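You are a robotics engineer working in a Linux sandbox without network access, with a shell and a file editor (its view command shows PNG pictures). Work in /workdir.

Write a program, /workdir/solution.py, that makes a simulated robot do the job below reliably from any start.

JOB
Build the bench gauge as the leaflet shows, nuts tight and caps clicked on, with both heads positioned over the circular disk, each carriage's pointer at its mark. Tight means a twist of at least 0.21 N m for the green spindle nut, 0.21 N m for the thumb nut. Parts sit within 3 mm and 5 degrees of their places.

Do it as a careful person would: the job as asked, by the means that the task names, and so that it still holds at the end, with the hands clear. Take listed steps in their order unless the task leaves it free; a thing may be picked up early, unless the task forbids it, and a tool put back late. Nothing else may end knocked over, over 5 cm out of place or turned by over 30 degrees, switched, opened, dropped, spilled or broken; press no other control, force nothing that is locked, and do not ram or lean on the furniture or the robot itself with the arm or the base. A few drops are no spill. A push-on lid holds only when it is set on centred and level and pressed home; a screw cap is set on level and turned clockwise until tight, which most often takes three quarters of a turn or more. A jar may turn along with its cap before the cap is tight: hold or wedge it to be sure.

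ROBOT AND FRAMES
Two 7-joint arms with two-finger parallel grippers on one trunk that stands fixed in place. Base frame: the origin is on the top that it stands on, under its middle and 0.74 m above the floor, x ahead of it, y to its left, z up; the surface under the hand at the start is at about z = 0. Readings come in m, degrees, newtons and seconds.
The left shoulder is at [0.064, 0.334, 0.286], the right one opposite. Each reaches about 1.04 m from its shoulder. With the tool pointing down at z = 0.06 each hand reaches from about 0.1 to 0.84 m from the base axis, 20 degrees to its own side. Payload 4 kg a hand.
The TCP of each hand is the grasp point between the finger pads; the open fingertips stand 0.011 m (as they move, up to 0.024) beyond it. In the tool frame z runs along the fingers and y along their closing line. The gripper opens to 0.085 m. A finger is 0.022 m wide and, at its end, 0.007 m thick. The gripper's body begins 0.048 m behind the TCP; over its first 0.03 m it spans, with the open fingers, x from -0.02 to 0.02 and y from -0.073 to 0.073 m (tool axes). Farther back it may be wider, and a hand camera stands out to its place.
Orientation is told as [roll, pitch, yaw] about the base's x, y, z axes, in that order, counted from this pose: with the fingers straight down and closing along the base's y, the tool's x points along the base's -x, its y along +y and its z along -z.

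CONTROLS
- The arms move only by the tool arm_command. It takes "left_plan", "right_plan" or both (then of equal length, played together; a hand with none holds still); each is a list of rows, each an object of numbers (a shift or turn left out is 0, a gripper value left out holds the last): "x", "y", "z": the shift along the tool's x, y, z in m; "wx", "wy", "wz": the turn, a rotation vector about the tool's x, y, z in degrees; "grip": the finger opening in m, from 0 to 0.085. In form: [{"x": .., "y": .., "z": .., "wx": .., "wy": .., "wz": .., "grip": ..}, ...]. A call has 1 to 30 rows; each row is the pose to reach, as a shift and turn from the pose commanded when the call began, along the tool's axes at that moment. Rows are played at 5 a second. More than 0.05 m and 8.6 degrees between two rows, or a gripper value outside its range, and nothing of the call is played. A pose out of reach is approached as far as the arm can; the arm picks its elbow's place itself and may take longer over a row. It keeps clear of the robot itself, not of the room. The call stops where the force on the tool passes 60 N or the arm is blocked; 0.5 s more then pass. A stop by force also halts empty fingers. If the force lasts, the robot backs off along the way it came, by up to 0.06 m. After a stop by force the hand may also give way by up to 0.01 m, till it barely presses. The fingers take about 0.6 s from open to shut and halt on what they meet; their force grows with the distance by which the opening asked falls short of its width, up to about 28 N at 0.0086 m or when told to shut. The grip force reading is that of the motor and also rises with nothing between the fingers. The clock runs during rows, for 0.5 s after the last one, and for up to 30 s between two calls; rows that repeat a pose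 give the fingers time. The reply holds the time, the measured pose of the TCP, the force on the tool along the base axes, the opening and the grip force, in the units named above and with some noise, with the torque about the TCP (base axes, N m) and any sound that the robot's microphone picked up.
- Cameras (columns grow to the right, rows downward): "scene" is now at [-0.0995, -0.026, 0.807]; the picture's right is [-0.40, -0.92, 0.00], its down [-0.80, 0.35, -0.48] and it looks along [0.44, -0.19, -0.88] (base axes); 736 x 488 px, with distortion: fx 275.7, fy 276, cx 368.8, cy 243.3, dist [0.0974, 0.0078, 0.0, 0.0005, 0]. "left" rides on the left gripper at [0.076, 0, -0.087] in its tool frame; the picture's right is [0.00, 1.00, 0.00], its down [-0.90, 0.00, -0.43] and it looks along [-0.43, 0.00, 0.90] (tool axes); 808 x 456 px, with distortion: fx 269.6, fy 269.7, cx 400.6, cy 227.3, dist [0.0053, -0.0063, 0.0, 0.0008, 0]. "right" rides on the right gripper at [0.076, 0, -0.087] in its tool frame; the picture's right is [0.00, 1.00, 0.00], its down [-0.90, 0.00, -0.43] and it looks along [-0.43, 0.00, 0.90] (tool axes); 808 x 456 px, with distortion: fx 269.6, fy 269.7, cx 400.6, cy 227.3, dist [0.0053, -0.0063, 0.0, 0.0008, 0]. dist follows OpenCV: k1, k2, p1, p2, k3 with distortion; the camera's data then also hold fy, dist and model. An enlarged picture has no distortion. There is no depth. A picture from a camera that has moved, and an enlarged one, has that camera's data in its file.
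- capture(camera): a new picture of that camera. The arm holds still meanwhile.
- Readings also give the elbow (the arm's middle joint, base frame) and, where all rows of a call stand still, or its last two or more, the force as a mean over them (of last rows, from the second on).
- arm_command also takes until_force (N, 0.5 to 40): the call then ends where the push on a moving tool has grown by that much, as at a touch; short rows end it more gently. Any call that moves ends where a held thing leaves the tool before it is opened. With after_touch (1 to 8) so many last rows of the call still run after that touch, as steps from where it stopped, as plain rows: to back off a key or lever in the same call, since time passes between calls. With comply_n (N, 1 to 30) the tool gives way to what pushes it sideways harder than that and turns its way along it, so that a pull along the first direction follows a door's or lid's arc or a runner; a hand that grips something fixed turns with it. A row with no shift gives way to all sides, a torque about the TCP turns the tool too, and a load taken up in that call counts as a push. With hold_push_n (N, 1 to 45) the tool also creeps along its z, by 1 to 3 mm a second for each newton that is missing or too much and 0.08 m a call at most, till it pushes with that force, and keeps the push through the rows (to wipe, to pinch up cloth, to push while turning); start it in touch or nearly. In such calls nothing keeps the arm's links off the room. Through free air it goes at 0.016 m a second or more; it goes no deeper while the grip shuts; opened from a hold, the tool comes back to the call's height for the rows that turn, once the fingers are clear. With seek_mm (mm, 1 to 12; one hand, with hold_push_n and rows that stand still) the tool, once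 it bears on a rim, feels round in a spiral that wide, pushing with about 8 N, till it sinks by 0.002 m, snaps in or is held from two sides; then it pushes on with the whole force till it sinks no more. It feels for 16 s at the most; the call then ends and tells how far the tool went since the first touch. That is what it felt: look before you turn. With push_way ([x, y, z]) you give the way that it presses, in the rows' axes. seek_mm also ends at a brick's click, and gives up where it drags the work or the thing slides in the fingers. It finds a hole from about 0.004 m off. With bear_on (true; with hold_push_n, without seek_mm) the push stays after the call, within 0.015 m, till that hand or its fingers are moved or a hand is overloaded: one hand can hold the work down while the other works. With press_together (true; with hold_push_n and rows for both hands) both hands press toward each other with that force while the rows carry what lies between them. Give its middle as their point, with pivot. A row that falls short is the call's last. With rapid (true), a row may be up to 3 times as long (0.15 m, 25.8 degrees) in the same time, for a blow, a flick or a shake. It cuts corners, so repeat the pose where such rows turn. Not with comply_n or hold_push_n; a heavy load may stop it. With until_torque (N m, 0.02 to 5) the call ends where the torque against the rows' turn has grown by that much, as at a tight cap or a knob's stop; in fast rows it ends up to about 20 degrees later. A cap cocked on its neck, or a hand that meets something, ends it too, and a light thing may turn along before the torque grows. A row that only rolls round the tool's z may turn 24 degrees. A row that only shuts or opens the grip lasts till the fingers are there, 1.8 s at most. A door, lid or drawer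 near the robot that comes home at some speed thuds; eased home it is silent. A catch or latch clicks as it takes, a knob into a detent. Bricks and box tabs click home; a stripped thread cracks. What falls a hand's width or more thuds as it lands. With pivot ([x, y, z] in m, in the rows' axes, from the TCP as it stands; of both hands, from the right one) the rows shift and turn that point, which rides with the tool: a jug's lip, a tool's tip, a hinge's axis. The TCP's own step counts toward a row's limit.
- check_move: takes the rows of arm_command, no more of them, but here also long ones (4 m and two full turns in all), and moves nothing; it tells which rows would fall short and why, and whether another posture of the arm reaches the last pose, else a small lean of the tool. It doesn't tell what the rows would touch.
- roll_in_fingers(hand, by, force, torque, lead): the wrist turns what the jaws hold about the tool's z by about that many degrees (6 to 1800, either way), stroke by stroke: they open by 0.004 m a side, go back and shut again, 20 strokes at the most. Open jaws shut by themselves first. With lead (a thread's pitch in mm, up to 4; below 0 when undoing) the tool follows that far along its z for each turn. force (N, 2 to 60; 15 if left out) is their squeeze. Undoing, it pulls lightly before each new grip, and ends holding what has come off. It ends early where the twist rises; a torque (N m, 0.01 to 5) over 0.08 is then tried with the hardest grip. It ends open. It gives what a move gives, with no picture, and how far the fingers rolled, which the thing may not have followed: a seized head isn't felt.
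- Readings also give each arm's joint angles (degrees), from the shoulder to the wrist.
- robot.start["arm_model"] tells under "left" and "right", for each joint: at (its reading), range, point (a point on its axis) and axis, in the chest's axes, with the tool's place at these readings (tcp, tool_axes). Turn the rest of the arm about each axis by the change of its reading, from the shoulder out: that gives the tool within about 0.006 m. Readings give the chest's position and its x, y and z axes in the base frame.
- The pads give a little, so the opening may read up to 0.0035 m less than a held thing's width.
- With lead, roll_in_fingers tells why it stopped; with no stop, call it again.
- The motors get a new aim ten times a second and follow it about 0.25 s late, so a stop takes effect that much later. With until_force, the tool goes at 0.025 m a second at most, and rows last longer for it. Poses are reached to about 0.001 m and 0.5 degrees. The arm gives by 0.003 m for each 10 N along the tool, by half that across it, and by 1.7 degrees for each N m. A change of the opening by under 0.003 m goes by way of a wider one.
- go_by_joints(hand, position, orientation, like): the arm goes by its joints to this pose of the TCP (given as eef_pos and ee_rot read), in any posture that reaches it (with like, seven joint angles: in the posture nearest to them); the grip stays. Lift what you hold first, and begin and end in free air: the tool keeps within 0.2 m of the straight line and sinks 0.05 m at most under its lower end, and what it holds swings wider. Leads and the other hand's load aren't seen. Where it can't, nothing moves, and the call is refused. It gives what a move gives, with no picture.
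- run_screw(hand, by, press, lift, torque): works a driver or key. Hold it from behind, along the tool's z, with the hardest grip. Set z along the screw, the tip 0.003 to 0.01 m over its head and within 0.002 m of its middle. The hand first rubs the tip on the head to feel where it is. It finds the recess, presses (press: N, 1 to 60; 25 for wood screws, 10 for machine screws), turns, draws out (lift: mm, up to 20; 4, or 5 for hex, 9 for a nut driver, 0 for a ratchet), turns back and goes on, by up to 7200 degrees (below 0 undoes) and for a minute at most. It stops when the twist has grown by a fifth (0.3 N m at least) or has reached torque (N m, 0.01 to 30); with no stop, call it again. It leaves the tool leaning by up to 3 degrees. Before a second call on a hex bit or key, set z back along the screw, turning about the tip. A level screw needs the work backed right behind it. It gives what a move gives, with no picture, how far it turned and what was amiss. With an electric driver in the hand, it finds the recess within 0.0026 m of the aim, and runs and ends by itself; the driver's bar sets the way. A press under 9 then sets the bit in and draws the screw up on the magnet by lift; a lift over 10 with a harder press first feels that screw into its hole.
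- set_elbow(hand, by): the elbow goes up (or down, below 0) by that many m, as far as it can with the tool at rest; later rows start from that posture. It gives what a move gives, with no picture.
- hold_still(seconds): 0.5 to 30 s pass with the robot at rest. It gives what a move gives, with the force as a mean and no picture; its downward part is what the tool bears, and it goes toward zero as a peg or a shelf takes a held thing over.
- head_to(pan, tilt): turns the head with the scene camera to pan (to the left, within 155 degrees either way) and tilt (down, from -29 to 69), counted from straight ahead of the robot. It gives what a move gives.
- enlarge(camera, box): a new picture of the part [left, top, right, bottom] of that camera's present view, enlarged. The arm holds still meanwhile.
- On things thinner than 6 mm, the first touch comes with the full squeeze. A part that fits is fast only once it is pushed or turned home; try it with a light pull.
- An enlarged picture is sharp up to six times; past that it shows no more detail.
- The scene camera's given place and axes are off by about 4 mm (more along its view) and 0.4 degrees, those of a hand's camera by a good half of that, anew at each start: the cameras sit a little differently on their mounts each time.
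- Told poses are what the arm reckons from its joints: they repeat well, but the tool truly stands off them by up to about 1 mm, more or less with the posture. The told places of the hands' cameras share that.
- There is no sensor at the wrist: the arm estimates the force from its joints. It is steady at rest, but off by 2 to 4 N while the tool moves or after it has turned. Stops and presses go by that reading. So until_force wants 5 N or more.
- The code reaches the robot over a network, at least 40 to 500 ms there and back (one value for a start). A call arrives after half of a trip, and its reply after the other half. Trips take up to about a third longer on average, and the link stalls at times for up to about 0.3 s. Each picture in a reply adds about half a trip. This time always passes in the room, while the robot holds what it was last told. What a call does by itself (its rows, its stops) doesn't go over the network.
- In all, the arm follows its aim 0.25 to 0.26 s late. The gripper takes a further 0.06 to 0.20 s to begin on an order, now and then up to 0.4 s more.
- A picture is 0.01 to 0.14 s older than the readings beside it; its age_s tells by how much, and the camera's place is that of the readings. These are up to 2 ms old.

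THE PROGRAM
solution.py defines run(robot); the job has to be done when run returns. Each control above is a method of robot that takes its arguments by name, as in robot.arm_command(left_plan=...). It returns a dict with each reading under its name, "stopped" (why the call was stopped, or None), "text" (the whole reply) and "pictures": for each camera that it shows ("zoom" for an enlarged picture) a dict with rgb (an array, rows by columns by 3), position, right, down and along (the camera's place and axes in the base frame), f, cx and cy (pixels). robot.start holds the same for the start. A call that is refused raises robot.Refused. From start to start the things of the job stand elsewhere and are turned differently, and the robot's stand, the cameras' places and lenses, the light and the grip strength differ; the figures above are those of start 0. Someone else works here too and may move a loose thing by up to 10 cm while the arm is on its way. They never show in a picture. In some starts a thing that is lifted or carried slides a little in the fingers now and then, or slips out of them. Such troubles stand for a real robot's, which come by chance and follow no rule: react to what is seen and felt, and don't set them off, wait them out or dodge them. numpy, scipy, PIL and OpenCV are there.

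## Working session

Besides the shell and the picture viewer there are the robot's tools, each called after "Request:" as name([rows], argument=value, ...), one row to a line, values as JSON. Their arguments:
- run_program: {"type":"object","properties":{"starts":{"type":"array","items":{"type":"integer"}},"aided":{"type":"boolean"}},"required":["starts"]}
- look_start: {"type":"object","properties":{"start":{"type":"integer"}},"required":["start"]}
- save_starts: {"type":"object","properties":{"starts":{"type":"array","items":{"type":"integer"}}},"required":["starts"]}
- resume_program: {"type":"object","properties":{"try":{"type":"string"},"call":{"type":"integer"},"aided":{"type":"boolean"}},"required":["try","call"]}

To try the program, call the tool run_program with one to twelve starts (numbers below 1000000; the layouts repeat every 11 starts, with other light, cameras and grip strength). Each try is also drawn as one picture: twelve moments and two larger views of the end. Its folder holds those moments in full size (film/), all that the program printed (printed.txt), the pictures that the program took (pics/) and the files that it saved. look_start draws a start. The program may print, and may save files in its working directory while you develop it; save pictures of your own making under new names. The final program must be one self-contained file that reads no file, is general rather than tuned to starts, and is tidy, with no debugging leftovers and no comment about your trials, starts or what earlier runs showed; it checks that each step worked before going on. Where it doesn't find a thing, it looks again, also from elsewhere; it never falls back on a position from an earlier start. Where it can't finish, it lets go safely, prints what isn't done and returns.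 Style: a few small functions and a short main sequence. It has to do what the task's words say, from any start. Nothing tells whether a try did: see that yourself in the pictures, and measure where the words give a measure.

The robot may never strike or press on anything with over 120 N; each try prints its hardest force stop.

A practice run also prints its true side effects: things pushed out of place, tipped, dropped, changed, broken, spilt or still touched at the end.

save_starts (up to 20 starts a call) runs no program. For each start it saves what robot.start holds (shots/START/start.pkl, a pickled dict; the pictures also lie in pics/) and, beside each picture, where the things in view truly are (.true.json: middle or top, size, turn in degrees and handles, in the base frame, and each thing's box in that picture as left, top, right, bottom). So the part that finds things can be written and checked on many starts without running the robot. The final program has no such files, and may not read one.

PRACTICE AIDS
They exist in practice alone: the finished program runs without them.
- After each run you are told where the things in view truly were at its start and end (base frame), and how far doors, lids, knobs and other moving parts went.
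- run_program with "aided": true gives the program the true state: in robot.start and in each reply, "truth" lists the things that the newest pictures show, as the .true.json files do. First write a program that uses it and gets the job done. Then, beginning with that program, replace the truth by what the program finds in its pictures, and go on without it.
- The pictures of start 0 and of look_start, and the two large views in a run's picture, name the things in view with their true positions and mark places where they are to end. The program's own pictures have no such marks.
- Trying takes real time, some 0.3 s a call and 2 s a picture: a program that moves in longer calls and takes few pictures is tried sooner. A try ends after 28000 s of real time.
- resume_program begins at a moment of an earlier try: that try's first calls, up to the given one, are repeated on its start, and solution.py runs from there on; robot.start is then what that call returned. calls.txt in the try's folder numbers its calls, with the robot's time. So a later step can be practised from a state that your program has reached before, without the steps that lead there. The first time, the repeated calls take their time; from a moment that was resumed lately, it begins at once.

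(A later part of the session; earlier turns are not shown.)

```bash
cd /workdir; cat dev/a_head.py dev/b_view.py dev/c_parts.py
```

```text
"""Builds the bench gauge of the leaflet with two arms and their hand cameras."""
import re
from dataclasses import dataclass, field
from functools import lru_cache
from itertools import islice, product, takewhile, tee

import cv2
import numpy as np
from scipy.ndimage import map_coordinates
from scipy.optimize import least_squares, minimize
from scipy.spatial.transform import Rotation

MM = 0.001
X, Y, UP = np.eye(3)
DOWN = np.diag([-1.0, 1.0, -1.0])       # tool axes with the fingers straight down
OPEN = 0.085


class Mishap(Exception):
    """Something went wrong that another try may put right."""


class Failed(Exception):
    """A step that could not be done."""


# ---------------------------------------------------------------- geometry

def vec(*values):
    return np.array(values, float)


def length(v):
    return float(np.linalg.norm(v))


def unit(v):
    return v / length(v)


def turn(axis, degrees):
    return Rotation.from_rotvec(np.radians(degrees) * np.asarray(axis, float)).as_matrix()


def swing_between(a, b):
    """The rotation vector, in degrees and in a's axes, that takes axes a to axes b."""
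    return Rotation.from_matrix(a.T @ b).as_rotvec(degrees=True)


def angle_between(a, b):
    return float(np.degrees(np.arccos(np.clip(unit(a) @ unit(b), -1, 1))))


def heading(degrees):
    return vec(np.cos(np.radians(degrees)), np.sin(np.radians(degrees)), 0)


def bearing(v):
    return float(np.degrees(np.arctan2(v[1], v[0])))


def wrap(angle, period=360.0):
    return (angle + period / 2) % period - period / 2


def apart(a, b):
    """Distance in plan view."""
    return float(np.hypot(a[0] - b[0], a[1] - b[1]))


def at_height(p, z):
    return vec(p[0], p[1], z)


@dataclass(eq=False)
class Pose:
    at: np.ndarray
    axes: np.ndarray = field(default_factory=lambda: np.eye(3))

    def __matmul__(self, other):
        return Pose(self.of(other.at), self.axes @ other.axes)

    def __add__(self, shift):
        return Pose(self.at + shift, self.axes)

    def of(self, points):
        return points @ self.axes.T + self.at

    def inverse(self):
        return Pose(-self.at @ self.axes, self.axes.T)

    def spun(self, degrees):
        return Pose(self.at, self.axes @ turn(UP, degrees))

    def backed(self, distance):
        return self + -distance * self.axes[:, 2]

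    def degrees_to(self, other):
        return length(swing_between(self.axes, other.axes))

    @property
    def tilt(self):
        return angle_between(self.axes[:, 2], UP)

    @property
    def lying(self):
        return 30 < self.tilt < 150


def between(poses, step, swing):
    """Poses that lead from the first through the others, at most step and swing apart."""
    dense = []
    for a, b in zip(poses, poses[1:]):
        spin = swing_between(a.axes, b.axes)
        n = max(1, int(np.ceil(max(length(b.at - a.at) / step, length(spin) / swing))))
        dense += [Pose(a.at + (b.at - a.at) * k / n, a.axes @ turn(spin, k / n)) for k in range(1, n + 1)]
    return dense


@dataclass(eq=False)
class Solid:
    """A box, or a drum round its z axis."""
    pose: Pose
    half: np.ndarray
    round: bool = False
    chamfers: tuple = (0.0, 0.0)        # of a drum's lower and upper edge, in mm

    def skin(self, spacing):
        """Points all over its surface."""
        ticks = [np.linspace(-1, 1, int(np.ceil(2 * h / spacing)) + 1) for h in self.half]
        points = np.array(list(product(*ticks)))
        points = points[np.abs(points).max(1) > 0.999]
        if self.round:
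            flat = points[:, :2]
            flat *= (np.abs(flat).max(1) / np.maximum(np.linalg.norm(flat, axis=1), 1e-9))[:, None]
        return self.pose.of(points * self.half)


def block(x0, x1, y0, y1, z0, z1):
    """A box between bounds given in mm."""
    low, high = vec(x0, y0, z0) * MM, vec(x1, y1, z1) * MM
    return Solid(Pose((low + high) / 2), np.abs(high - low) / 2)


def drum(radius, z0, z1, x=0.0, y=0.0, chamfers=(0.0, 0.0)):
    """An upright cylinder, given in mm."""
    return Solid(Pose(vec(x, y, (z0 + z1) / 2) * MM), vec(radius, radius, (z1 - z0) / 2) * MM, True, chamfers)


def placed(solids, pose):
    return [Solid(pose @ s.pose, s.half, s.round) for s in solids]


class Room:
    """A set of solids to measure distances to."""

    def __init__(self, solids):
        self.solids = list(solids)
        self.centres = np.array([s.pose.at for s in self.solids])[:, None]
        self.axes = np.array([s.pose.axes for s in self.solids])
        self.halves = np.array([s.half for s in self.solids])[:, None]
        self.round = np.array([s.round for s in self.solids])

    def __add__(self, solids):
        return Room(self.solids + solids)

    def distance(self, points):
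        local = np.abs((points.reshape(-1, 3) - self.centres) @ self.axes)
        local[self.round, :, 0] = np.hypot(local[self.round, :, 0], local[self.round, :, 1])
        local[self.round, :, 1] = 0
        over = local - self.halves
        signed = np.sqrt((np.maximum(over, 0) ** 2).sum(-1)) + np.minimum(over.max(-1), 0)
        return signed.min(0).reshape(points.shape[:-1])

    def reach(self, starts, ends):
        """For each line from a start to its end, the share of it that runs free before it enters a solid."""
        origin = (starts - self.centres) @ self.axes
        way = (ends - starts) @ self.axes + 1e-12
        half = self.halves - 0.2 * MM
        near, far = (-np.sign(way) * half - origin) / way, (np.sign(way) * half - origin) / way
        o, w, radius = origin[self.round, :, :2], way[self.round, :, :2], half[self.round, :, 0]
        closest = -(o * w).sum(-1) / (w * w).sum(-1)
        chord = (radius ** 2 - ((o + closest[..., None] * w) ** 2).sum(-1)) / (w * w).sum(-1)
        chord = np.where(chord > 0, np.sqrt(np.abs(chord)), -1)
        near[self.round, :, :2], far[self.round, :, :2] = (closest - chord)[..., None], (closest + chord)[..., None]
        enter, leave = near.max(-1), far.min(-1)
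        return np.where((enter < leave) & (leave > 0), np.clip(enter, 0, 1), 1).min(0)

    def hides(self, points, eye):
        return self.reach(points + 0.002 * (eye - points), np.broadcast_to(eye, points.shape)) < 1


# ---------------------------------------------------------------- pictures

HUES = {"red": (357, 16, 0.40), "yellow": (43, 15, 0.45), "green": (145, 25, 0.5), "blue": (220, 13, 0.36)}


class View:
    """An enlarged picture with its camera, corrected by the mount error and arm bias that were calibrated."""

    def __init__(self, picture, fix=np.zeros(6), bias=np.zeros(3), hand=()):
        self.picture, self.rgb, self.hand = picture, picture["rgb"], list(hand)
        axes = np.array([picture["right"], picture["down"], picture["along"]], float).T
        self.origin = np.array(picture["position"], float) + axes @ fix[:3] - bias
        self.axes = axes @ Rotation.from_rotvec(fix[3:]).as_matrix()
        self.f, self.middle = picture["f"], vec(picture["cx"], picture["cy"])
        self.cache = {}

    def pixel(self, points):
        local = (points - self.origin) @ self.axes
        return local[..., :2] / np.maximum(local[..., 2:], 1e-3) * self.f + self.middle

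    def on_level(self, pixels, z):
        rays = np.insert((pixels - self.middle) / self.f, 2, 1, axis=-1) @ self.axes.T
        return self.origin + rays * (z - self.origin[2]) / np.minimum(rays[..., 2:], -1e-3)

    def shows(self, points, margin=2):
        uv = self.pixel(points)
        return np.all((uv >= margin) & (uv < np.array(self.rgb.shape[1::-1]) - margin), axis=-1)

    def grain(self, point):
        """The size of a pixel at a point."""
        return length(point - self.origin) / self.f

    def sample(self, image, points):
        return map_coordinates(image, self.pixel(points).T[::-1], output=float, order=1)

    def mask(self, colour):
        """Where the picture has a colour; "plain" is none of the strong ones, and not black."""
        if colour not in self.cache:
            soft = cv2.GaussianBlur(self.rgb.astype(np.float32), (0, 0), 0.8)
            hue, saturation, value = cv2.split(cv2.cvtColor(soft, cv2.COLOR_RGB2HSV))
            if colour == "plain":
                mask = (saturation < 0.35) & (value > 0.55 * np.percentile(value, 80))
            elif colour == "dark":
                mask = value < 0.75 * np.percentile(value, 90)
            else:
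                middle, spread, least = HUES[colour]
                mask = (np.abs(wrap(hue - middle)) < spread) & (saturation > least) & (value > 22)
            self.cache[colour] = mask.astype(np.uint8)
        return self.cache[colour]

    def blobs(self, colour):
        """The middle pixel and the area of each patch of a colour, the largest first."""
        _, _, stats, middles = cv2.connectedComponentsWithStats(self.mask(colour))
        return sorted(zip(middles[1:], stats[1:, cv2.CC_STAT_AREA]), key=lambda blob: -blob[1])

    def plan(self, centre, half, step):
        """The picture redrawn as a plan of the level through centre, and that plan's grid of points."""
        ticks = np.arange(-round(half / step), round(half / step) + 1) * step
        grid = centre + np.stack([*np.meshgrid(ticks, ticks), np.zeros((len(ticks),) * 2)], -1)
        source = cv2.GaussianBlur(self.rgb, (0, 0), max(0.4 * step / self.grain(centre), 0.3))
        uv = self.pixel(grid).astype(np.float32)
        return cv2.remap(source, uv, None, cv2.INTER_LINEAR, borderMode=cv2.BORDER_REPLICATE), grid

    def edges(self, blur):
        if blur not in self.cache:
            self.cache[blur] = cv2.split(edge_field(self.rgb, blur))
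        return self.cache[blur]


def edge_field(rgb, blur):
    """Edges as (cos, sin) of twice their normal's angle; near 1 long on any clear edge, whatever its contrast."""
    image = cv2.GaussianBlur(np.log(rgb.astype(np.float32) + 12), (0, 0), blur)
    gx, gy = (cv2.Sobel(image, cv2.CV_32F, *order, scale=blur / 8) for order in ((1, 0), (0, 1)))
    doubled = np.stack([(gx * gx - gy * gy).sum(-1), (2 * gx * gy).sum(-1)], -1)
    power = np.linalg.norm(doubled, axis=-1)
    nearby = cv2.dilate(power, np.ones((2 * round(1.2 * blur) + 1,) * 2, np.uint8))
    return doubled / (nearby + float(np.clip(6 * np.median(power), 1.5e-4, 1e-3)))[..., None]


def circle(radius, z, x=0.0, y=0.0):
    """An outline, given in mm: rows of a point and the direction of the edge there."""
    a = np.linspace(0, 2 * np.pi, int(np.clip(4 * radius, 20, 72)), endpoint=False)
    return np.c_[(x + radius * np.cos(a)) * MM, (y + radius * np.sin(a)) * MM, 0 * a + z * MM,
                 -np.sin(a), np.cos(a), 0 * a]


def line(a, b):
    a, b = np.asarray(a, float), np.asarray(b, float)
    count = int(np.clip(length(b - a) / 1.6, 2, 24))
    return np.c_[np.linspace(a, b, count + 2)[1:-1] * MM, np.tile(unit(b - a), (count, 1))]


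def polygon(corners, z):
    return np.vstack([line((*a, z), (*b, z)) for a, b in zip(corners, [*corners[1:], corners[0]])])


def moved(outline, pose):
    return np.c_[pose.of(outline[:, :3]), outline[:, 3:] @ pose.axes.T]


def agreement(view, outline, blur):
    """How well the picture has edges along an outline that run its way (-1 to 1)."""
    along = view.pixel(outline[:, :3] + 1e-4 * outline[:, 3:]) - view.pixel(outline[:, :3])
    twice = 2 * np.arctan2(along[:, 1], along[:, 0])
    cos, sin = (view.sample(image, outline[:, :3]) for image in view.edges(blur))
    return float(np.mean(-cos * np.cos(twice) - sin * np.sin(twice)))


def search(view, outlines, centre, half, count=1):
    """Slide outlines over the level through centre: the best matches, as (index of the outline, shift)."""
    flats = [[view.on_level(view.pixel(o[:, :3] + k * o[:, 3:]), centre[2]) - centre for k in (0, 1e-4)]
             for o in outlines]
    extent = max(np.abs(points).max() for points, _ in flats)
    step = max(view.grain(centre), extent / 70, half / 250)
    size = int(extent / step) + 2
    image, grid = view.plan(centre, half + size * step, step)
    edges = edge_field(image, 1.0) * view.shows(grid)[..., None].astype(np.float32)
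    scores = []
    for points, ahead in flats:
        twice = 2 * np.arctan2(*(ahead - points).T[1::-1])
        template = np.zeros((2 * size + 1, 2 * size + 1, 2), np.float32)
        np.add.at(template, tuple(np.round(points / step).astype(int).T[1::-1] + size),
                  -np.c_[np.cos(twice), np.sin(twice)] / len(points))
        scores.append(cv2.matchTemplate(edges, template, cv2.TM_CCORR))
    top, which, found = np.max(scores, 0), np.argmax(scores, 0), []
    for _ in range(count):
        row, col = np.unravel_index(top.argmax(), top.shape)
        found.append((which[row, col], grid[row + size, col + size] - centre))
        cv2.circle(top, (int(col), int(row)), max(size // 2, 3), -1.0, -1)
    return found


def refine(views, outlines, pose, moves, pivot, blurs=(2.6, 1.2)):
    """Shift and turn a pose by the given moves (rows of m and degrees) till its outlines lie best on the edges."""
    def changed(x):
        shift, spin = np.split(x @ moves, 2)
        return Pose(pivot + shift, turn(spin, 1)) @ (pose + -pivot)

    def misfit(x, blur):
        now = changed(x)
        return -np.mean([agreement(view, moved(outline, now), blur) for view, outline in zip(views, outlines)])

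    x = np.zeros(len(moves))
    for blur in blurs:
        simplex = x + np.vstack([0 * x, np.eye(len(x))]) * blur / 2
        result = minimize(misfit, x, (blur,), method="Nelder-Mead",
                          options=dict(initial_simplex=simplex, xatol=0.04, fatol=2e-3, maxfev=100 * len(x)))
        x = result.x
    return changed(x), -float(result.fun)


# ---------------------------------------------------------------- the things of the job

@dataclass(eq=False)
class Kind:
    """What a thing looks like and how it is held, in its own frame: z along its axis, the origin at its foot."""
    name: str
    solids: list
    marks: list                     # edges that the solids do not have
    colour: str
    paint: np.ndarray               # an outline whose points have that colour
    count: int = 1
    width: float = 0.0              # between the fingers
    tips: tuple = ()                # heights for the fingertips, the best first
    period: float = 0.0             # degrees after which it looks the same again; 0 if round
    spots: tuple = (0.0,)           # places along its x where it can be gripped
    straight: bool = False          # has to be held along its axis to be fitted
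    printed: bool = False           # has no edges but its marks
    gain: float = 1.0               # on its score, where many of its edges are faint
    rests_on: tuple = ()            # (tilt, height of the foot) for each way in which it can lie tipped over
    sole: np.ndarray = None         # an edge of its foot that its top lacks
    shank: tuple = (-1.0, 0.0)      # a height, and the smaller width below it

    def __post_init__(self):
        self.skin = np.vstack([solid.skin(12 * MM) for solid in self.solids])
        self.height = self.skin[:, 2].max()
        self.middle = self.paint[:, 2].mean() * UP
        self.radius = np.hypot(*self.skin.T[:2]).max()
        self.size = max(self.height, 2 * self.radius)
        self.flat = self.size > 2.5 * self.height

    def girth(self, height):
        return self.shank[1] if height < self.shank[0] else self.width

    def holds(self, lean):
        """The heights for the fingertips at a lean; they get at a shank only from its foot's side."""
        return [tips for tips in self.tips if tips * MM > self.shank[0] or abs(lean) > 80]

    def span(self, grasp):
        """The width between the fingers in a grasp."""
        return self.girth(grasp.of(0.016 * UP)[2])

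    def outline(self, eye):
        """Its edges, with those that a drum has only for an eye at that place in its frame."""
        rows = list(self.marks)
        for solid in () if self.printed else self.solids:
            (x, y, z), (a, b, c) = solid.pose.at / MM, solid.half / MM
            if solid.round:
                low, high = z - c + solid.chamfers[0], z + c - solid.chamfers[1]
                rims = {(a - solid.chamfers[0], z - c), (a, low), (a, high), (a - solid.chamfers[1], z + c)}
                rows += [circle(*rim, x, y) for rim in sorted(rims)]
                sight = eye / MM - (x, y, 0)
                if np.hypot(*sight[:2]) > 1.2 * a:
                    spread = np.degrees(np.arccos(a / np.hypot(*sight[:2])))
                    flanks = [a * heading(bearing(sight) + side * spread) + (x, y, 0) for side in (-1, 1)]
                    rows += [line(p + low * UP, p + high * UP) for p in flanks]
            else:
                corners = [(x - a, y - b), (x + a, y - b), (x + a, y + b), (x - a, y + b)]
                rows += [polygon(corners, z - c), polygon(corners, z + c)]
        return np.vstack(rows)


def washer(name, radius, height, bore, colour, **more):
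    return Kind(name, [drum(radius, 0, height, chamfers=(0, 0.55))], [circle(bore + 1, height)], colour,
                circle((radius + bore) / 2, height), width=2 * radius * MM, tips=(2,),
                rests_on=((90, radius * MM),), **more)


def nut(name, radius, chamfer, bore, colour, **more):
    """A knurled ring on a narrower boss."""
    solids = [drum(radius, 5.5, 15, chamfers=(0, chamfer)), drum(8.8, 0, 5.5)]
    return Kind(name, solids, [circle(bore, 15), circle(4.6, 0)], colour,
                np.vstack([circle(radius - 4, 15), circle(radius - 3, 5.5)]), width=2 * radius * MM, tips=(5,),
                straight=True, rests_on=((90, radius * MM), (180, 15 * MM)), sole=circle(8.8, 0), **more)


def plug(name, radius, height, hole, colour, **more):
    """A drum with a hole in its foot."""
    return Kind(name, [drum(radius, 0, height, chamfers=(0, 1.2))], [circle(hole, 0)], colour,
                np.vstack([circle(0.75 * radius, 0), circle(radius, height / 2), circle(0.75 * radius, height)]),
                width=2 * radius * MM, tips=(height // 4 + 1, height // 4 + 5),
                rests_on=((90, radius * MM), (180, height * MM)), sole=circle(hole, 0), **more)


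def head(name, radius, top, band, colour, **more):
    """A shank with a pointed foot, a body with a band of colour, and a pin for the cap."""
    solids = [drum(10.8, 0, 61.5, chamfers=(6, 0)), drum(radius, 61.5, top, chamfers=(0, 1)),
              drum(5, top, top + PEG, chamfers=(0, 1))]
    return Kind(name, solids, [circle(radius + 0.1, z) for z in band], colour, circle(radius, np.mean(band)),
                width=2 * radius * MM, shank=(0.055, 0.0216), gain=1.25, **more)


PEG = 8                                 # the length of a head's pin, in mm
PIN_BEARINGS, PIN_RADIUS = (0, 120, 240), 48.5
PINS = [PIN_RADIUS * heading(a)[:2] for a in PIN_BEARINGS]

RING = washer("spacer ring", 24, 10, 13.5, "yellow")
TURNTABLE = Kind("turntable", [drum(62, 0, 10), drum(21.7, 10, 28), *(drum(3, 10, 19, *p) for p in PINS)],
                 [circle(61.7, 10), circle(21.7, 28), polygon([16.3 * heading(a)[:2] for a in PIN_BEARINGS], 28),
                  *(circle(2.6, 19, *p)[::2] for p in PINS)],
                 "plain", circle(35, 10), width=0.0435, tips=(13,), period=120, printed=True, gain=1.15)
REST = plug("disk rest", 8, 18, 4.2, "yellow", count=3)
DISK = Kind("disk", [drum(60, 0, 4), drum(16, 4, 20)], [circle(4.7, 20), circle(54.3, 4), circle(52.2, 4)],
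            "dark", circle(11, 20), width=0.032, tips=(8,))
COLLAR = washer("clamp collar", 16, 10, 4.4, "plain")
GREEN_NUT = nut("green spindle nut", 16.3, 0, 4.3, "green")
BRACKET = Kind("head bracket", [block(-58.5, 58.5, -18, 18, 0, 12)],
               [circle(11.5, 12, 40.8), circle(3.5, 12, -6.1), circle(4.6, 12, -34.7)], "plain", circle(8, 12, 12),
               count=2, width=0.036, tips=(2,), period=360, spots=(-0.01, 0.015, -0.035, 0.04, -0.05, 0.05))
EDGEWISE = Kind("bracket on its edge", [block(-58.5, 58.5, -6, 6, 0, 36)], [], "plain", line((-40, 0, 36), (40, 0, 36)),
                period=180)
THUMB_NUT = nut("thumb nut", 14.8, 0.55, 5.2, "yellow", count=2)
SENSOR_HEAD = head("sensor head", 22, 90, (69.9, 76.9), "blue", tips=(67, 75, 80, 30, 18), rests_on=((78.3, 0.009),))
ARM_HEAD = head("arm head", 16, 102, (69, 77.6), "red", tips=(75, 83, 67, 30, 18), rests_on=((85, 0.010),))
FILTER_CAP = plug("filter cap", 11, 22, 6.2, "blue", straight=True)
LAMP_CAP = plug("lamp cap", 11, 22, 6.2, "red", straight=True)
HEADS, CAPS = (SENSOR_HEAD, ARM_HEAD), (FILTER_CAP, LAMP_CAP)
LOOSE = (RING, TURNTABLE, REST, DISK, COLLAR, GREEN_NUT, BRACKET, THUMB_NUT, *HEADS, *CAPS)

RACK = Kind("rack", [block(-62.5, 62.5, -26, 26, 0, 72), block(-77, 77, -26, 26, 0, 3)],
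            [circle(12, 72, -34.6), circle(12, 72, 34.6)], "dark", circle(10, 72), period=180)

# The gauge's frame has its origin on the bench under the spindle, and x away from the bridge.
FLANGE = Kind("flange", [drum(27.3, 28, 40)], [], "plain", circle(22, 40))
STAND = [drum(13, 40, 77), drum(4, 77, 117.5),
         block(-124, 73, -190, 190, 0, 28),                                         # the base plate
         block(-118, -76, -190, 190, 101, 131), block(-116, -76, -175, 175, 131, 140),  # the bridge and its rail
         block(-157, -117, -188, 188, 141, 148.5),                                  # the strip with the marks
         *(block(-120, -72, side * 140, side * 180, 0, 150) for side in (-1, 1)),   # the posts and end stops
         *(block(-72, -34, side * 190, side * 212, 0, 7) for side in (-1, 1))]      # the tabs that hold it down
RAIL = -0.076                           # the x of the carriages' studs
SIDES = {"blue": 1, "red": -1}
CARRIAGES = {colour: Kind(colour + " carriage",
                          [block(-35, 42.5, -24.7, 24.7, 145, 154), drum(4, 154, 175), drum(3, 154, 164, 29)],
                          [line((-35, side * 7.5, 152), (-57.5, 0, 152)) for side in (-1, 1)], colour,
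                          np.vstack([line((-32, y, 154), (32, y, 154)) for y in (-21.5, 21.5)]),
                          width=0.05, tips=(147,), period=360, gain=1.15) for colour in SIDES}
MARKS = {colour: Kind(colour + " mark", [block(-78, -58, -8, 8, 149.1, 149.2)],
                      [polygon([(-78, -7.9), (-78, 7.9), (-58, 0)], 149.2)], colour, circle(2, 149.2, -71),
                      printed=True) for colour in SIDES}


def shoulders(radius, bottom):
    return [drum(radius, bottom, 650, 64, y) for y in (334, -334)]


BENCH = vec(-0.10, -0.84), vec(0.53, 0.42)          # corners of the area where things may lie
SURROUNDINGS = [block(-900, 900, -1500, 1500, -200, 0),                             # the bench
                drum(52, 0, 120), drum(20, 0, 900),                                 # the trunk
                *shoulders(39, 0), *shoulders(45, 27), *shoulders(51, 38), *shoulders(64, 220),
                block(-200, 40, -880, -420, 0, 280)]                                # the leaflet's easel


@dataclass(eq=False)
class Thing:
    kind: Kind
    pose: Pose
    score: float = 1.0
    fitted: bool = False
    measured: bool = False          # whether its pose comes from two views

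    @property
    def solids(self):
        return placed(self.kind.solids, self.pose)

    @property
    def middle(self):
        return self.pose.of(self.kind.middle)

    @property
    def lowest(self):
        return self.pose.of(self.kind.skin)[:, 2].min()
```

```bash
cd /workdir; cat dev/d_arm.py dev/e_ways.py
```

```text
# ---------------------------------------------------------------- arms

CAMERA = Pose(vec(0.076, 0, -0.087), np.array([[0, 1, 0], [-0.9026, 0, -0.4305], [-0.4305, 0, 0.9026]]).T)
PALM = [block(-20, 20, -74, 74, -95, -48)]
ROW_KEYS = ("x", "y", "z", "wx", "wy", "wz")
STRETCH = 0.255, 0.705                  # the least and the most from the shoulder to the wrist
REAR = -0.05                            # an elbow stays ahead of this x, clear of the wall behind the robot
WRIST = 0.31                            # from the TCP back to the wrist's middle


def tool(yaw, lean=0.0):
    """Tool axes: yaw about the vertical; lean tips the hand's back away from its camera."""
    return turn(UP, yaw) @ turn(Y, lean) @ DOWN


def tip_reach(opening):
    """How far the fingertips stand beyond the TCP at an opening."""
    return 0.0572 * np.sqrt(1 - ((opening / 2 - 0.005) / 0.0572) ** 2) - 0.0322


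def finger_solids(opening):
    gap, tip = opening / 2 / MM, tip_reach(opening) / MM
    return [block(-half, half, side * (gap + inner), side * (gap + outer), back, front) for side in (-1, 1)
            for half, inner, outer, back, front in ((11, 0, 7, tip - 7, tip), (11, 0, 14, tip - 38, tip - 7),
                                                    (14, 5, 32, -48, tip - 38))]


def finger_edges():
    """The straight edges of the open fingers that the camera sees, in the tool frame."""
    gap, back = 42.6, tip_reach(OPEN) / MM - 37.5
    return np.vstack([line((x0, side * (gap + y0), back), (x1, side * (gap + y1), back + run)) for side in (-1, 1)
                      for x0, y0, x1, y1, run in ((11, 0, 11, 0, 31), (11, 1.5, 11, 1.5, 31), (11, 6.6, 11, 6.6, 31),
                                                  (-11, 0, -11, 0, 31), (11, 0, -11, 0, 0), (11, 1.5, 11, 6.6, 0))])


@lru_cache(maxsize=None)
def hand_points(opening):
    """Points on the fingers, and points on the rest of the hand, in the tool frame."""
    knee, knuckle = 35 + 460 * opening, 62 + 140 * opening
    body = [block(-20, 20, -knee, knee, -60, -48), block(-20, 20, -knuckle, knuckle, -95, -60), drum(40, -135, -80),
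            drum(46, -350, -135), block(40, 100, -16, 16, -114, -78), block(0, 80, -46, 46, -158, -137),
            block(-54, 0, -25, 25, -118, -80)]
    return (np.vstack([s.skin(13 * MM) for s in finger_solids(opening)]),
            np.vstack([s.skin(24 * MM if s.round else 20 * MM) for s in body]))


class Chain:
    """The joints of one arm, to tell postures beforehand."""

    def __init__(self, model, chest):
        self.at, self.limits = np.array(model["at"]), np.array(model["range"]).T
        self.points, self.directions = np.array(model["point"]) + chest, np.array(model["axis"])
        self.tool = Pose(np.array(model["tcp"]) + chest, np.array(model["tool_axes"]).T)
        self.shoulder = self.points[1]

    def forward(self, angles):
        """The tool's pose, and each joint's place and direction."""
        spins = Rotation.from_rotvec(self.directions * np.radians(angles - self.at)[:, None]).as_matrix()
        link, places, directions = Pose(np.zeros(3)), [], []
        for point, direction, spin in zip(self.points, self.directions, spins):
            places.append(link.of(point))
            directions.append(link.axes @ direction)
            link = link @ Pose(point - spin @ point, spin)
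        return link @ self.tool, np.array(places), np.array(directions)

    def stretch(self, pose):
        return length(pose.backed(WRIST).at - self.shoulder)

    def approach(self, angles, pose, free):
        """One least step of some joints toward a pose; with the error and the elbow's x before that step."""
        now, places, directions = self.forward(angles)
        error = np.r_[pose.at - now.at, 0.2 * Rotation.from_matrix(pose.axes @ now.axes.T).as_rotvec()]
        jacobian = np.c_[np.cross(directions, now.at - places), 0.2 * directions].T * free
        step = np.degrees(jacobian.T @ np.linalg.solve(jacobian @ jacobian.T + 1e-5 * np.eye(6), error))
        return angles + step * min(1, 40 / (np.abs(step).max() + 1e-9)), length(error), places[3, 0]

    def posture(self, pose, margin=5.0):
        """Joint angles for a pose with the elbow up; None if a joint nears its end or the elbow the wall."""
        if not STRETCH[0] < self.stretch(pose) < STRETCH[1]:
            return None
        angles = vec(self.directions[0, 2] * bearing(pose.backed(WRIST).at - self.shoulder), 25, 0, 95, 0, 60, 0)
        for _ in range(25):
            angles, error, elbow = self.approach(angles, pose, vec(1, 1, 0, 1, 1, 1, 1))
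            if error < 0.5 * MM:
                angles = wrap(angles)
                inside = np.all((angles > self.limits[0] + margin) & (angles < self.limits[1] - margin))
                return angles if inside and abs(angles[4]) < 100 and elbow > REAR else None
        return None


class Arm:
    """One arm with its gripper and camera; keeps the newest readings."""

    def __init__(self, robot, side):
        self.robot, self.side, self.reply = robot, side, robot.start
        self.lens = robot.start["pictures"][side]
        self.chain = Chain(robot.start["arm_model"][side], np.array(robot.start["chest position"]))
        self.fix, self.bias = np.zeros(6), np.zeros(3)
        self.aim = self.pose                    # the commanded pose, which rows count from
        self.parked, self.heard = False, []

    def call(self, control, **arguments):
        try:
            reply = getattr(self.robot, control)(**arguments)
        except self.robot.Refused as refusal:
            raise Mishap(f"{control} was refused for the {self.side} arm: {refusal}")
        if self.side + "_eef_pos" in reply:
            self.reply = reply
        self.heard += [line for line in reply["text"].splitlines() if line.startswith("heard")]
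        return reply

    def reading(self, name):
        return np.array(self.reply[f"{self.side}_{name}"], float)

    @property
    def pose(self):
        return Pose(self.reading("eef_pos") - self.bias,
                    Rotation.from_euler("xyz", self.reading("ee_rot"), degrees=True).as_matrix() @ DOWN)

    @property
    def width(self):
        return float(self.reading("grip_width"))

    def play(self, rows, **options):
        return self.call("arm_command", **{self.side + "_plan": rows}, **options)

    def row(self, pose):
        shift, spin = self.aim.inverse().of(pose.at), swing_between(self.aim.axes, pose.axes)
        return dict(zip(ROW_KEYS, map(float, (*shift, *spin))))

    def reaim(self, goal=None):
        """Pull the reckoned aim toward the readings: a little after a free move to a goal, else all the way."""
        now = self.pose
        if goal is not None and length(self.reading("wrist_force")) > 10:
            self.aim = goal
        elif goal is None or length(now.at - goal.at) > 3 * MM:
            self.aim = now
        else:
            spin = swing_between(goal.axes, now.axes)
            self.aim = Pose(goal.at + 0.35 * (now.at - goal.at), goal.axes @ turn(spin, 0.35))

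    def follow(self, poses, step=0.045, swing=8.0, grip=None, **options):
        """Go through the poses; returns why the arm stopped short, or None."""
        dense = between([self.aim, *poses], step, swing)
        while dense:
            count = next((k for k, pose in enumerate(dense[:30]) if self.aim.degrees_to(pose) > 62), 30)
            part, dense = dense[:count], dense[count:]
            rows = [self.row(pose) if grip is None else dict(self.row(pose), grip=float(grip)) for pose in part]
            reply = self.play(rows, **options)
            if "on the row's line" in reply["text"]:
                track = between([self.aim, *part], 0.3 * MM, 1.0)
                self.aim = min(track, key=lambda pose: length(pose.at - self.pose.at))
            elif reply["stopped"]:
                self.reaim()
            elif "out of reach" in reply["text"] and length(self.pose.at - part[-1].at) > 3 * MM:
                self.reaim()
                return "the pose is out of its reach"
            else:
                self.reaim(part[-1])
            if reply["stopped"]:
                return reply["stopped"]
        return None

    def go(self, poses, **options):
        why = self.follow(poses, **options)
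        if why:
            raise Mishap(f"the {self.side} arm stopped: {why}")

    def hurry(self, poses, grip=None):
        self.go([*poses, poses[-1]], step=0.09, swing=16.0, rapid=True, grip=grip)

    def settle(self, pose):
        """Take out what is left of the pose error."""
        for _ in range(4):
            if apart(self.pose.at, pose.at) < 0.45 * MM:
                break
            self.go([pose])

    def jump(self, pose):
        """Go by the joints, into the posture with the elbow up."""
        angles = Rotation.from_matrix(pose.axes @ DOWN).as_euler("xyz", degrees=True)
        posture = self.chain.posture(pose, 0)
        if posture is None:
            raise Mishap(f"the {self.side} arm has no good posture there")
        self.call("go_by_joints", hand=self.side, position=(pose.at + self.bias).tolist(),
                  orientation=angles.tolist(), like=posture.tolist())
        self.reaim(pose)
        if length(self.pose.at - pose.at) > 10 * MM:
            self.reaim()
            raise Mishap(f"the {self.side} arm did not arrive")

    def spares_wall(self, poses, rear=REAR - 0.04):
        """Whether the elbow, which swings as the tool twists, stays off the wall on the way through the poses."""
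        angles, elbows = self.reading("joint angles"), []
        for pose in between([self.aim, *poses, poses[-1]], 0.01, 3.0):
            angles, _, elbow = self.chain.approach(angles, pose, np.ones(7))
            elbows.append(elbow)
        return min(elbows) > min(rear, elbows[0] - 0.005)

    def reaches(self, poses):
        """Whether the arm can go through these poses from here, by the robot's own account too."""
        plan = {self.side + "_plan": [self.row(pose) for pose in poses]}
        return self.spares_wall(poses) and "fall short" not in self.call("check_move", **plan)["text"]

    def grip(self, opening):
        self.play([{"grip": float(np.clip(opening, 0, OPEN))}])
        return self.width

    def look(self, point, span):
        """An enlarged picture, about span high, around a point; the camera is placed by the tool's own reading."""
        self.call("hold_still", seconds=0.5)
        local = (self.pose @ CAMERA).inverse().of(point)
        frame = np.array(self.lens["rgb"].shape[1::-1])
        half = np.clip(span / 2 * self.lens["f"] / local[2], frame[1] / 12, frame[1] / 2) * frame / frame[1]
        middle = np.clip(local[:2] / local[2] * self.lens["f"] + (self.lens["cx"], self.lens["cy"]), half, frame - half)
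        box = [int(v) for v in (*(middle - half), *(middle + half))]
        picture = self.call("enlarge", camera=self.side, box=box)["pictures"]["zoom"]
        axes = View(picture).axes @ CAMERA.axes.T
        picture = dict(picture, position=self.reading("eef_pos") + axes @ CAMERA.at)
        return View(picture, self.fix, self.bias, placed(finger_solids(min(self.width, OPEN)) + PALM, self.pose))


# ---------------------------------------------------------------- ways through the room

HIGH = 0.30                             # the TCP is clear of everything on the bench from here up


def gaps(pose, opening, room):
    """The room left round each point of the hand, less the margin that it needs."""
    fingers, body = hand_points(round(opening, 3))
    distances = room.distance(pose.of(np.vstack([fingers, body])))
    return distances - np.r_[np.full(len(fingers), 1 * MM), np.full(len(body), 3 * MM)]


def passable(arm, poses, opening, room, margin=0.0, load=None):
    """Whether the arm can run through the poses in one posture, with hand and load clear of the room."""
    dense = [poses[0], *between(poses, 0.012, 10.0)]
    if any(not STRETCH[0] < arm.chain.stretch(pose) < STRETCH[1] for pose in dense):
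        return False
    if load is not None:
        left = room.distance(np.array([pose.of(load) for pose in [poses[0], *between(poses, 0.008, 10.0)]])).min(1)
        if left.min() < min(margin + 5 * MM, max(left[0] - 0.5 * MM, margin)):
            return False
    spare, last = 0.0, dense[0]
    for pose in dense:
        spare -= length(pose.at - last.at) + 0.2 * np.abs(pose.axes - last.axes).sum()
        if spare <= 0:
            spare = gaps(pose, opening, room).min() - margin
        if spare < 0:
            return False
        last = pose
    postures = [arm.chain.posture(pose) for pose in dense[::4] + dense[-1:]]
    return all(angles is not None for angles in postures) and np.abs(np.diff(postures, axis=0)).max() < 90


def strain(arm, pose, angles):
    """A cost for postures near the ends of the arm's reach or of the wrist's roll."""
    return 300 * max(abs(arm.chain.stretch(pose) - 0.47) - 0.15, 0) + 0.12 * max(abs(angles[6]) - 90, 0)


def overhead(arm, pose):
    """A pose high above the given one, moved in or out as far as the arm's reach asks."""
    high = Pose(at_height(pose.at, max(pose.at[2], HIGH)), pose.axes)
    wrist = high.backed(WRIST).at - arm.chain.shoulder
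    level = at_height(wrist, 0)
    wanted = np.sqrt(max(np.clip(length(wrist), 0.28, 0.68) ** 2 - wrist[2] ** 2, 0.01))
    options = [high + ((wanted + more) * unit(level) - level) for more in (0, 0.03, 0.06, 0.09, 0.12, 0.16)]
    return next((option for option in options if arm.chain.posture(option) is not None), options[0])


def wriggle(pose, opening, room):
    """Steps out of a tight corner: each goes back along the fingers, and as far aside as leaves the most room."""
    legs, asides = [pose], [pose.axes @ vec(x, y, 0) * MM for x, y in product((0, -9, -4, 4, 9), (0, -4, 4))]
    for _ in range(15):
        legs.append(min((legs[-1].backed(0.01) + aside for aside in asides),
                        key=lambda option: np.exp(-np.minimum(gaps(option, opening, room), 0.012) / (2 * MM)).sum()))
    return legs


def exits(pose, opening, room):
    """First legs away from a pose, the plainest first: back along the fingers, then perhaps aside."""
    asides = [reach * heading(angle) for reach in (0.025, 0.05) for angle in range(0, 360, 45)]
    yield from ([pose, pose.backed(back)] for back in (0, 0.04, 0.08, 0.14))
    yield from ([pose, out, out + aside] for out in map(pose.backed, (0.007, 0.022, 0.05)) for aside in asides)
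    if min(gaps(pose.backed(back), opening, room).min() for back in (0.02, 0.05, 0.08, 0.11, 0.14)) < 3 * MM:
        legs = wriggle(pose, opening, room)
        yield from ([*legs[:k + 1], legs[k] + aside] for k in (8, 15) for aside in (0, *asides[::2]))


def righted(pose, share):
    """The pose with a share of its lean taken out."""
    axis = np.cross(pose.axes[:, 2], -UP)
    return Pose(pose.at, turn(axis / (length(axis) + 1e-9), share * (180 - pose.tilt)) @ pose.axes)


def ascents(arm, pose, opening, room, shares):
    """Clear ways from a pose up to the travelling height, on which the hand loses one of these shares of its lean."""
    for legs in exits(pose, opening, room):
        for way in (legs + [overhead(arm, righted(legs[-1], share))] for share in shares):
            if passable(arm, way[-2:], opening, room, 3 * MM * (len(legs) > 2)) and passable(arm, legs, opening, room):
                yield way


def ascent(arm, pose, opening, room):
    """The plainest of them, with the lean kept if the arm can; or None."""
    shares = (0,) if pose.tilt > 155 else (0, 0.5)
    return next((way for share in shares for way in ascents(arm, pose, opening, room, [share])), None)


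def sweep(start, goal, twist, bulge):
    """Poses from start to goal that twist about the vertical by so much, on a line bent sideways by bulge."""
    tilt = Rotation.from_matrix(turn(UP, -twist) @ goal.axes @ start.axes.T).as_rotvec(degrees=True)
    across = np.cross(UP, heading(bearing(goal.at - start.at)))
    return [Pose(start.at + s * (goal.at - start.at) + 4 * s * (1 - s) * bulge * across,
                 turn(UP, s * twist) @ turn(tilt, s) @ start.axes) for s in np.linspace(0, 1, 9)]


def carry_way(arm, start, goal, kind, grasp, room, skip=0):
    """A low, clear way for a held thing: out of what it sits in, up, across and down to the goal; or None."""
    opening, load, sitting = kind.span(grasp), grasp.inverse().of(kind.skin), start @ grasp.inverse()
    draws = [start + draw * (sitting.axes[:, 2] if sitting.tilt < 10 else UP) for draw in np.arange(0.005, 0.1, 0.005)]
    lifted = next((pose for pose in draws if room.distance(pose.of(load)).min() > -1 * MM), draws[0])
    _, _, z, w = Rotation.from_matrix(goal.axes @ start.axes.T).as_quat()
    twist = 2 * np.degrees(np.arctan2(z, w))
    first, last = arm.chain.posture(start, 0), arm.chain.posture(goal, 0)
    by_joints = 0 if first is None or last is None else arm.chain.directions[0, 2] * (last - first)[[0, 6]].sum()
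    twist = by_joints + wrap(twist - by_joints)
    leaves = [legs for legs in islice(exits(lifted, opening, room), skip, None)
              if passable(arm, legs, opening, room, -2 * MM, load)]

    def rising_to(level):
        for legs in [legs for legs in leaves if legs[-1].at[2] <= level]:
            way = legs + [Pose(at_height(legs[-1].at, level), start.axes)]
            if passable(arm, way[-2:], opening, room, -2 * MM, load):
                yield way
            else:
                leaves.remove(legs)

    for rise in np.arange(0.01, 0.28, 0.02):
        level = max(lifted.at[2], goal.at[2] - 0.01) + rise
        top = Pose(at_height(goal.at, level), goal.axes)
        if not passable(arm, [top, goal], opening, room, -2 * MM):
            return None
        for way in islice(rising_to(level), 3):
            for bulge in (0, 0.07, -0.07, 0.15, -0.15):
                across = sweep(way[-1], top, twist, bulge)
                if (passable(arm, across[1:], opening, room, 7 * MM, load)
                        and passable(arm, across[:2], opening, room, 0, load)):
                    return way + across[1:] + [goal]
    return None


def viewpoints(arm, point, back, room, unlike, side):
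    """Ways down to poses from which the camera sees a point, best from that side; unlike lists eyes to differ from."""
    options = []
    for yaw, lean in product(range(0, 360, 30), (0, 15, -15, 30, -30, 45, -45)):
        pose = Pose(point, tool(yaw, lean)).backed(back)
        eye = pose.of(CAMERA.at)
        angles = arm.chain.posture(pose)
        if angles is not None and all(angle_between(eye - point, other - point) > 28 for other in unlike):
            travel = np.abs(angles - arm.reading("joint angles")).max()
            cost = angle_between(eye - point, side) + 0.4 * abs(lean) + 0.05 * travel + strain(arm, pose, angles)
            options.append((cost, pose))
    for _, pose in sorted(options, key=lambda option: option[0]):
        eye = pose.of(CAMERA.at)
        near = point + 0.012 * np.array([X, -X, Y, -Y]) + 0.03 * unit(eye - point)
        if not room.hides(near, eye).any() and passable(arm, [pose], OPEN, room, 10 * MM):
            way = ascent(arm, pose, OPEN, room)
            if way:
                yield way[::-1]
```

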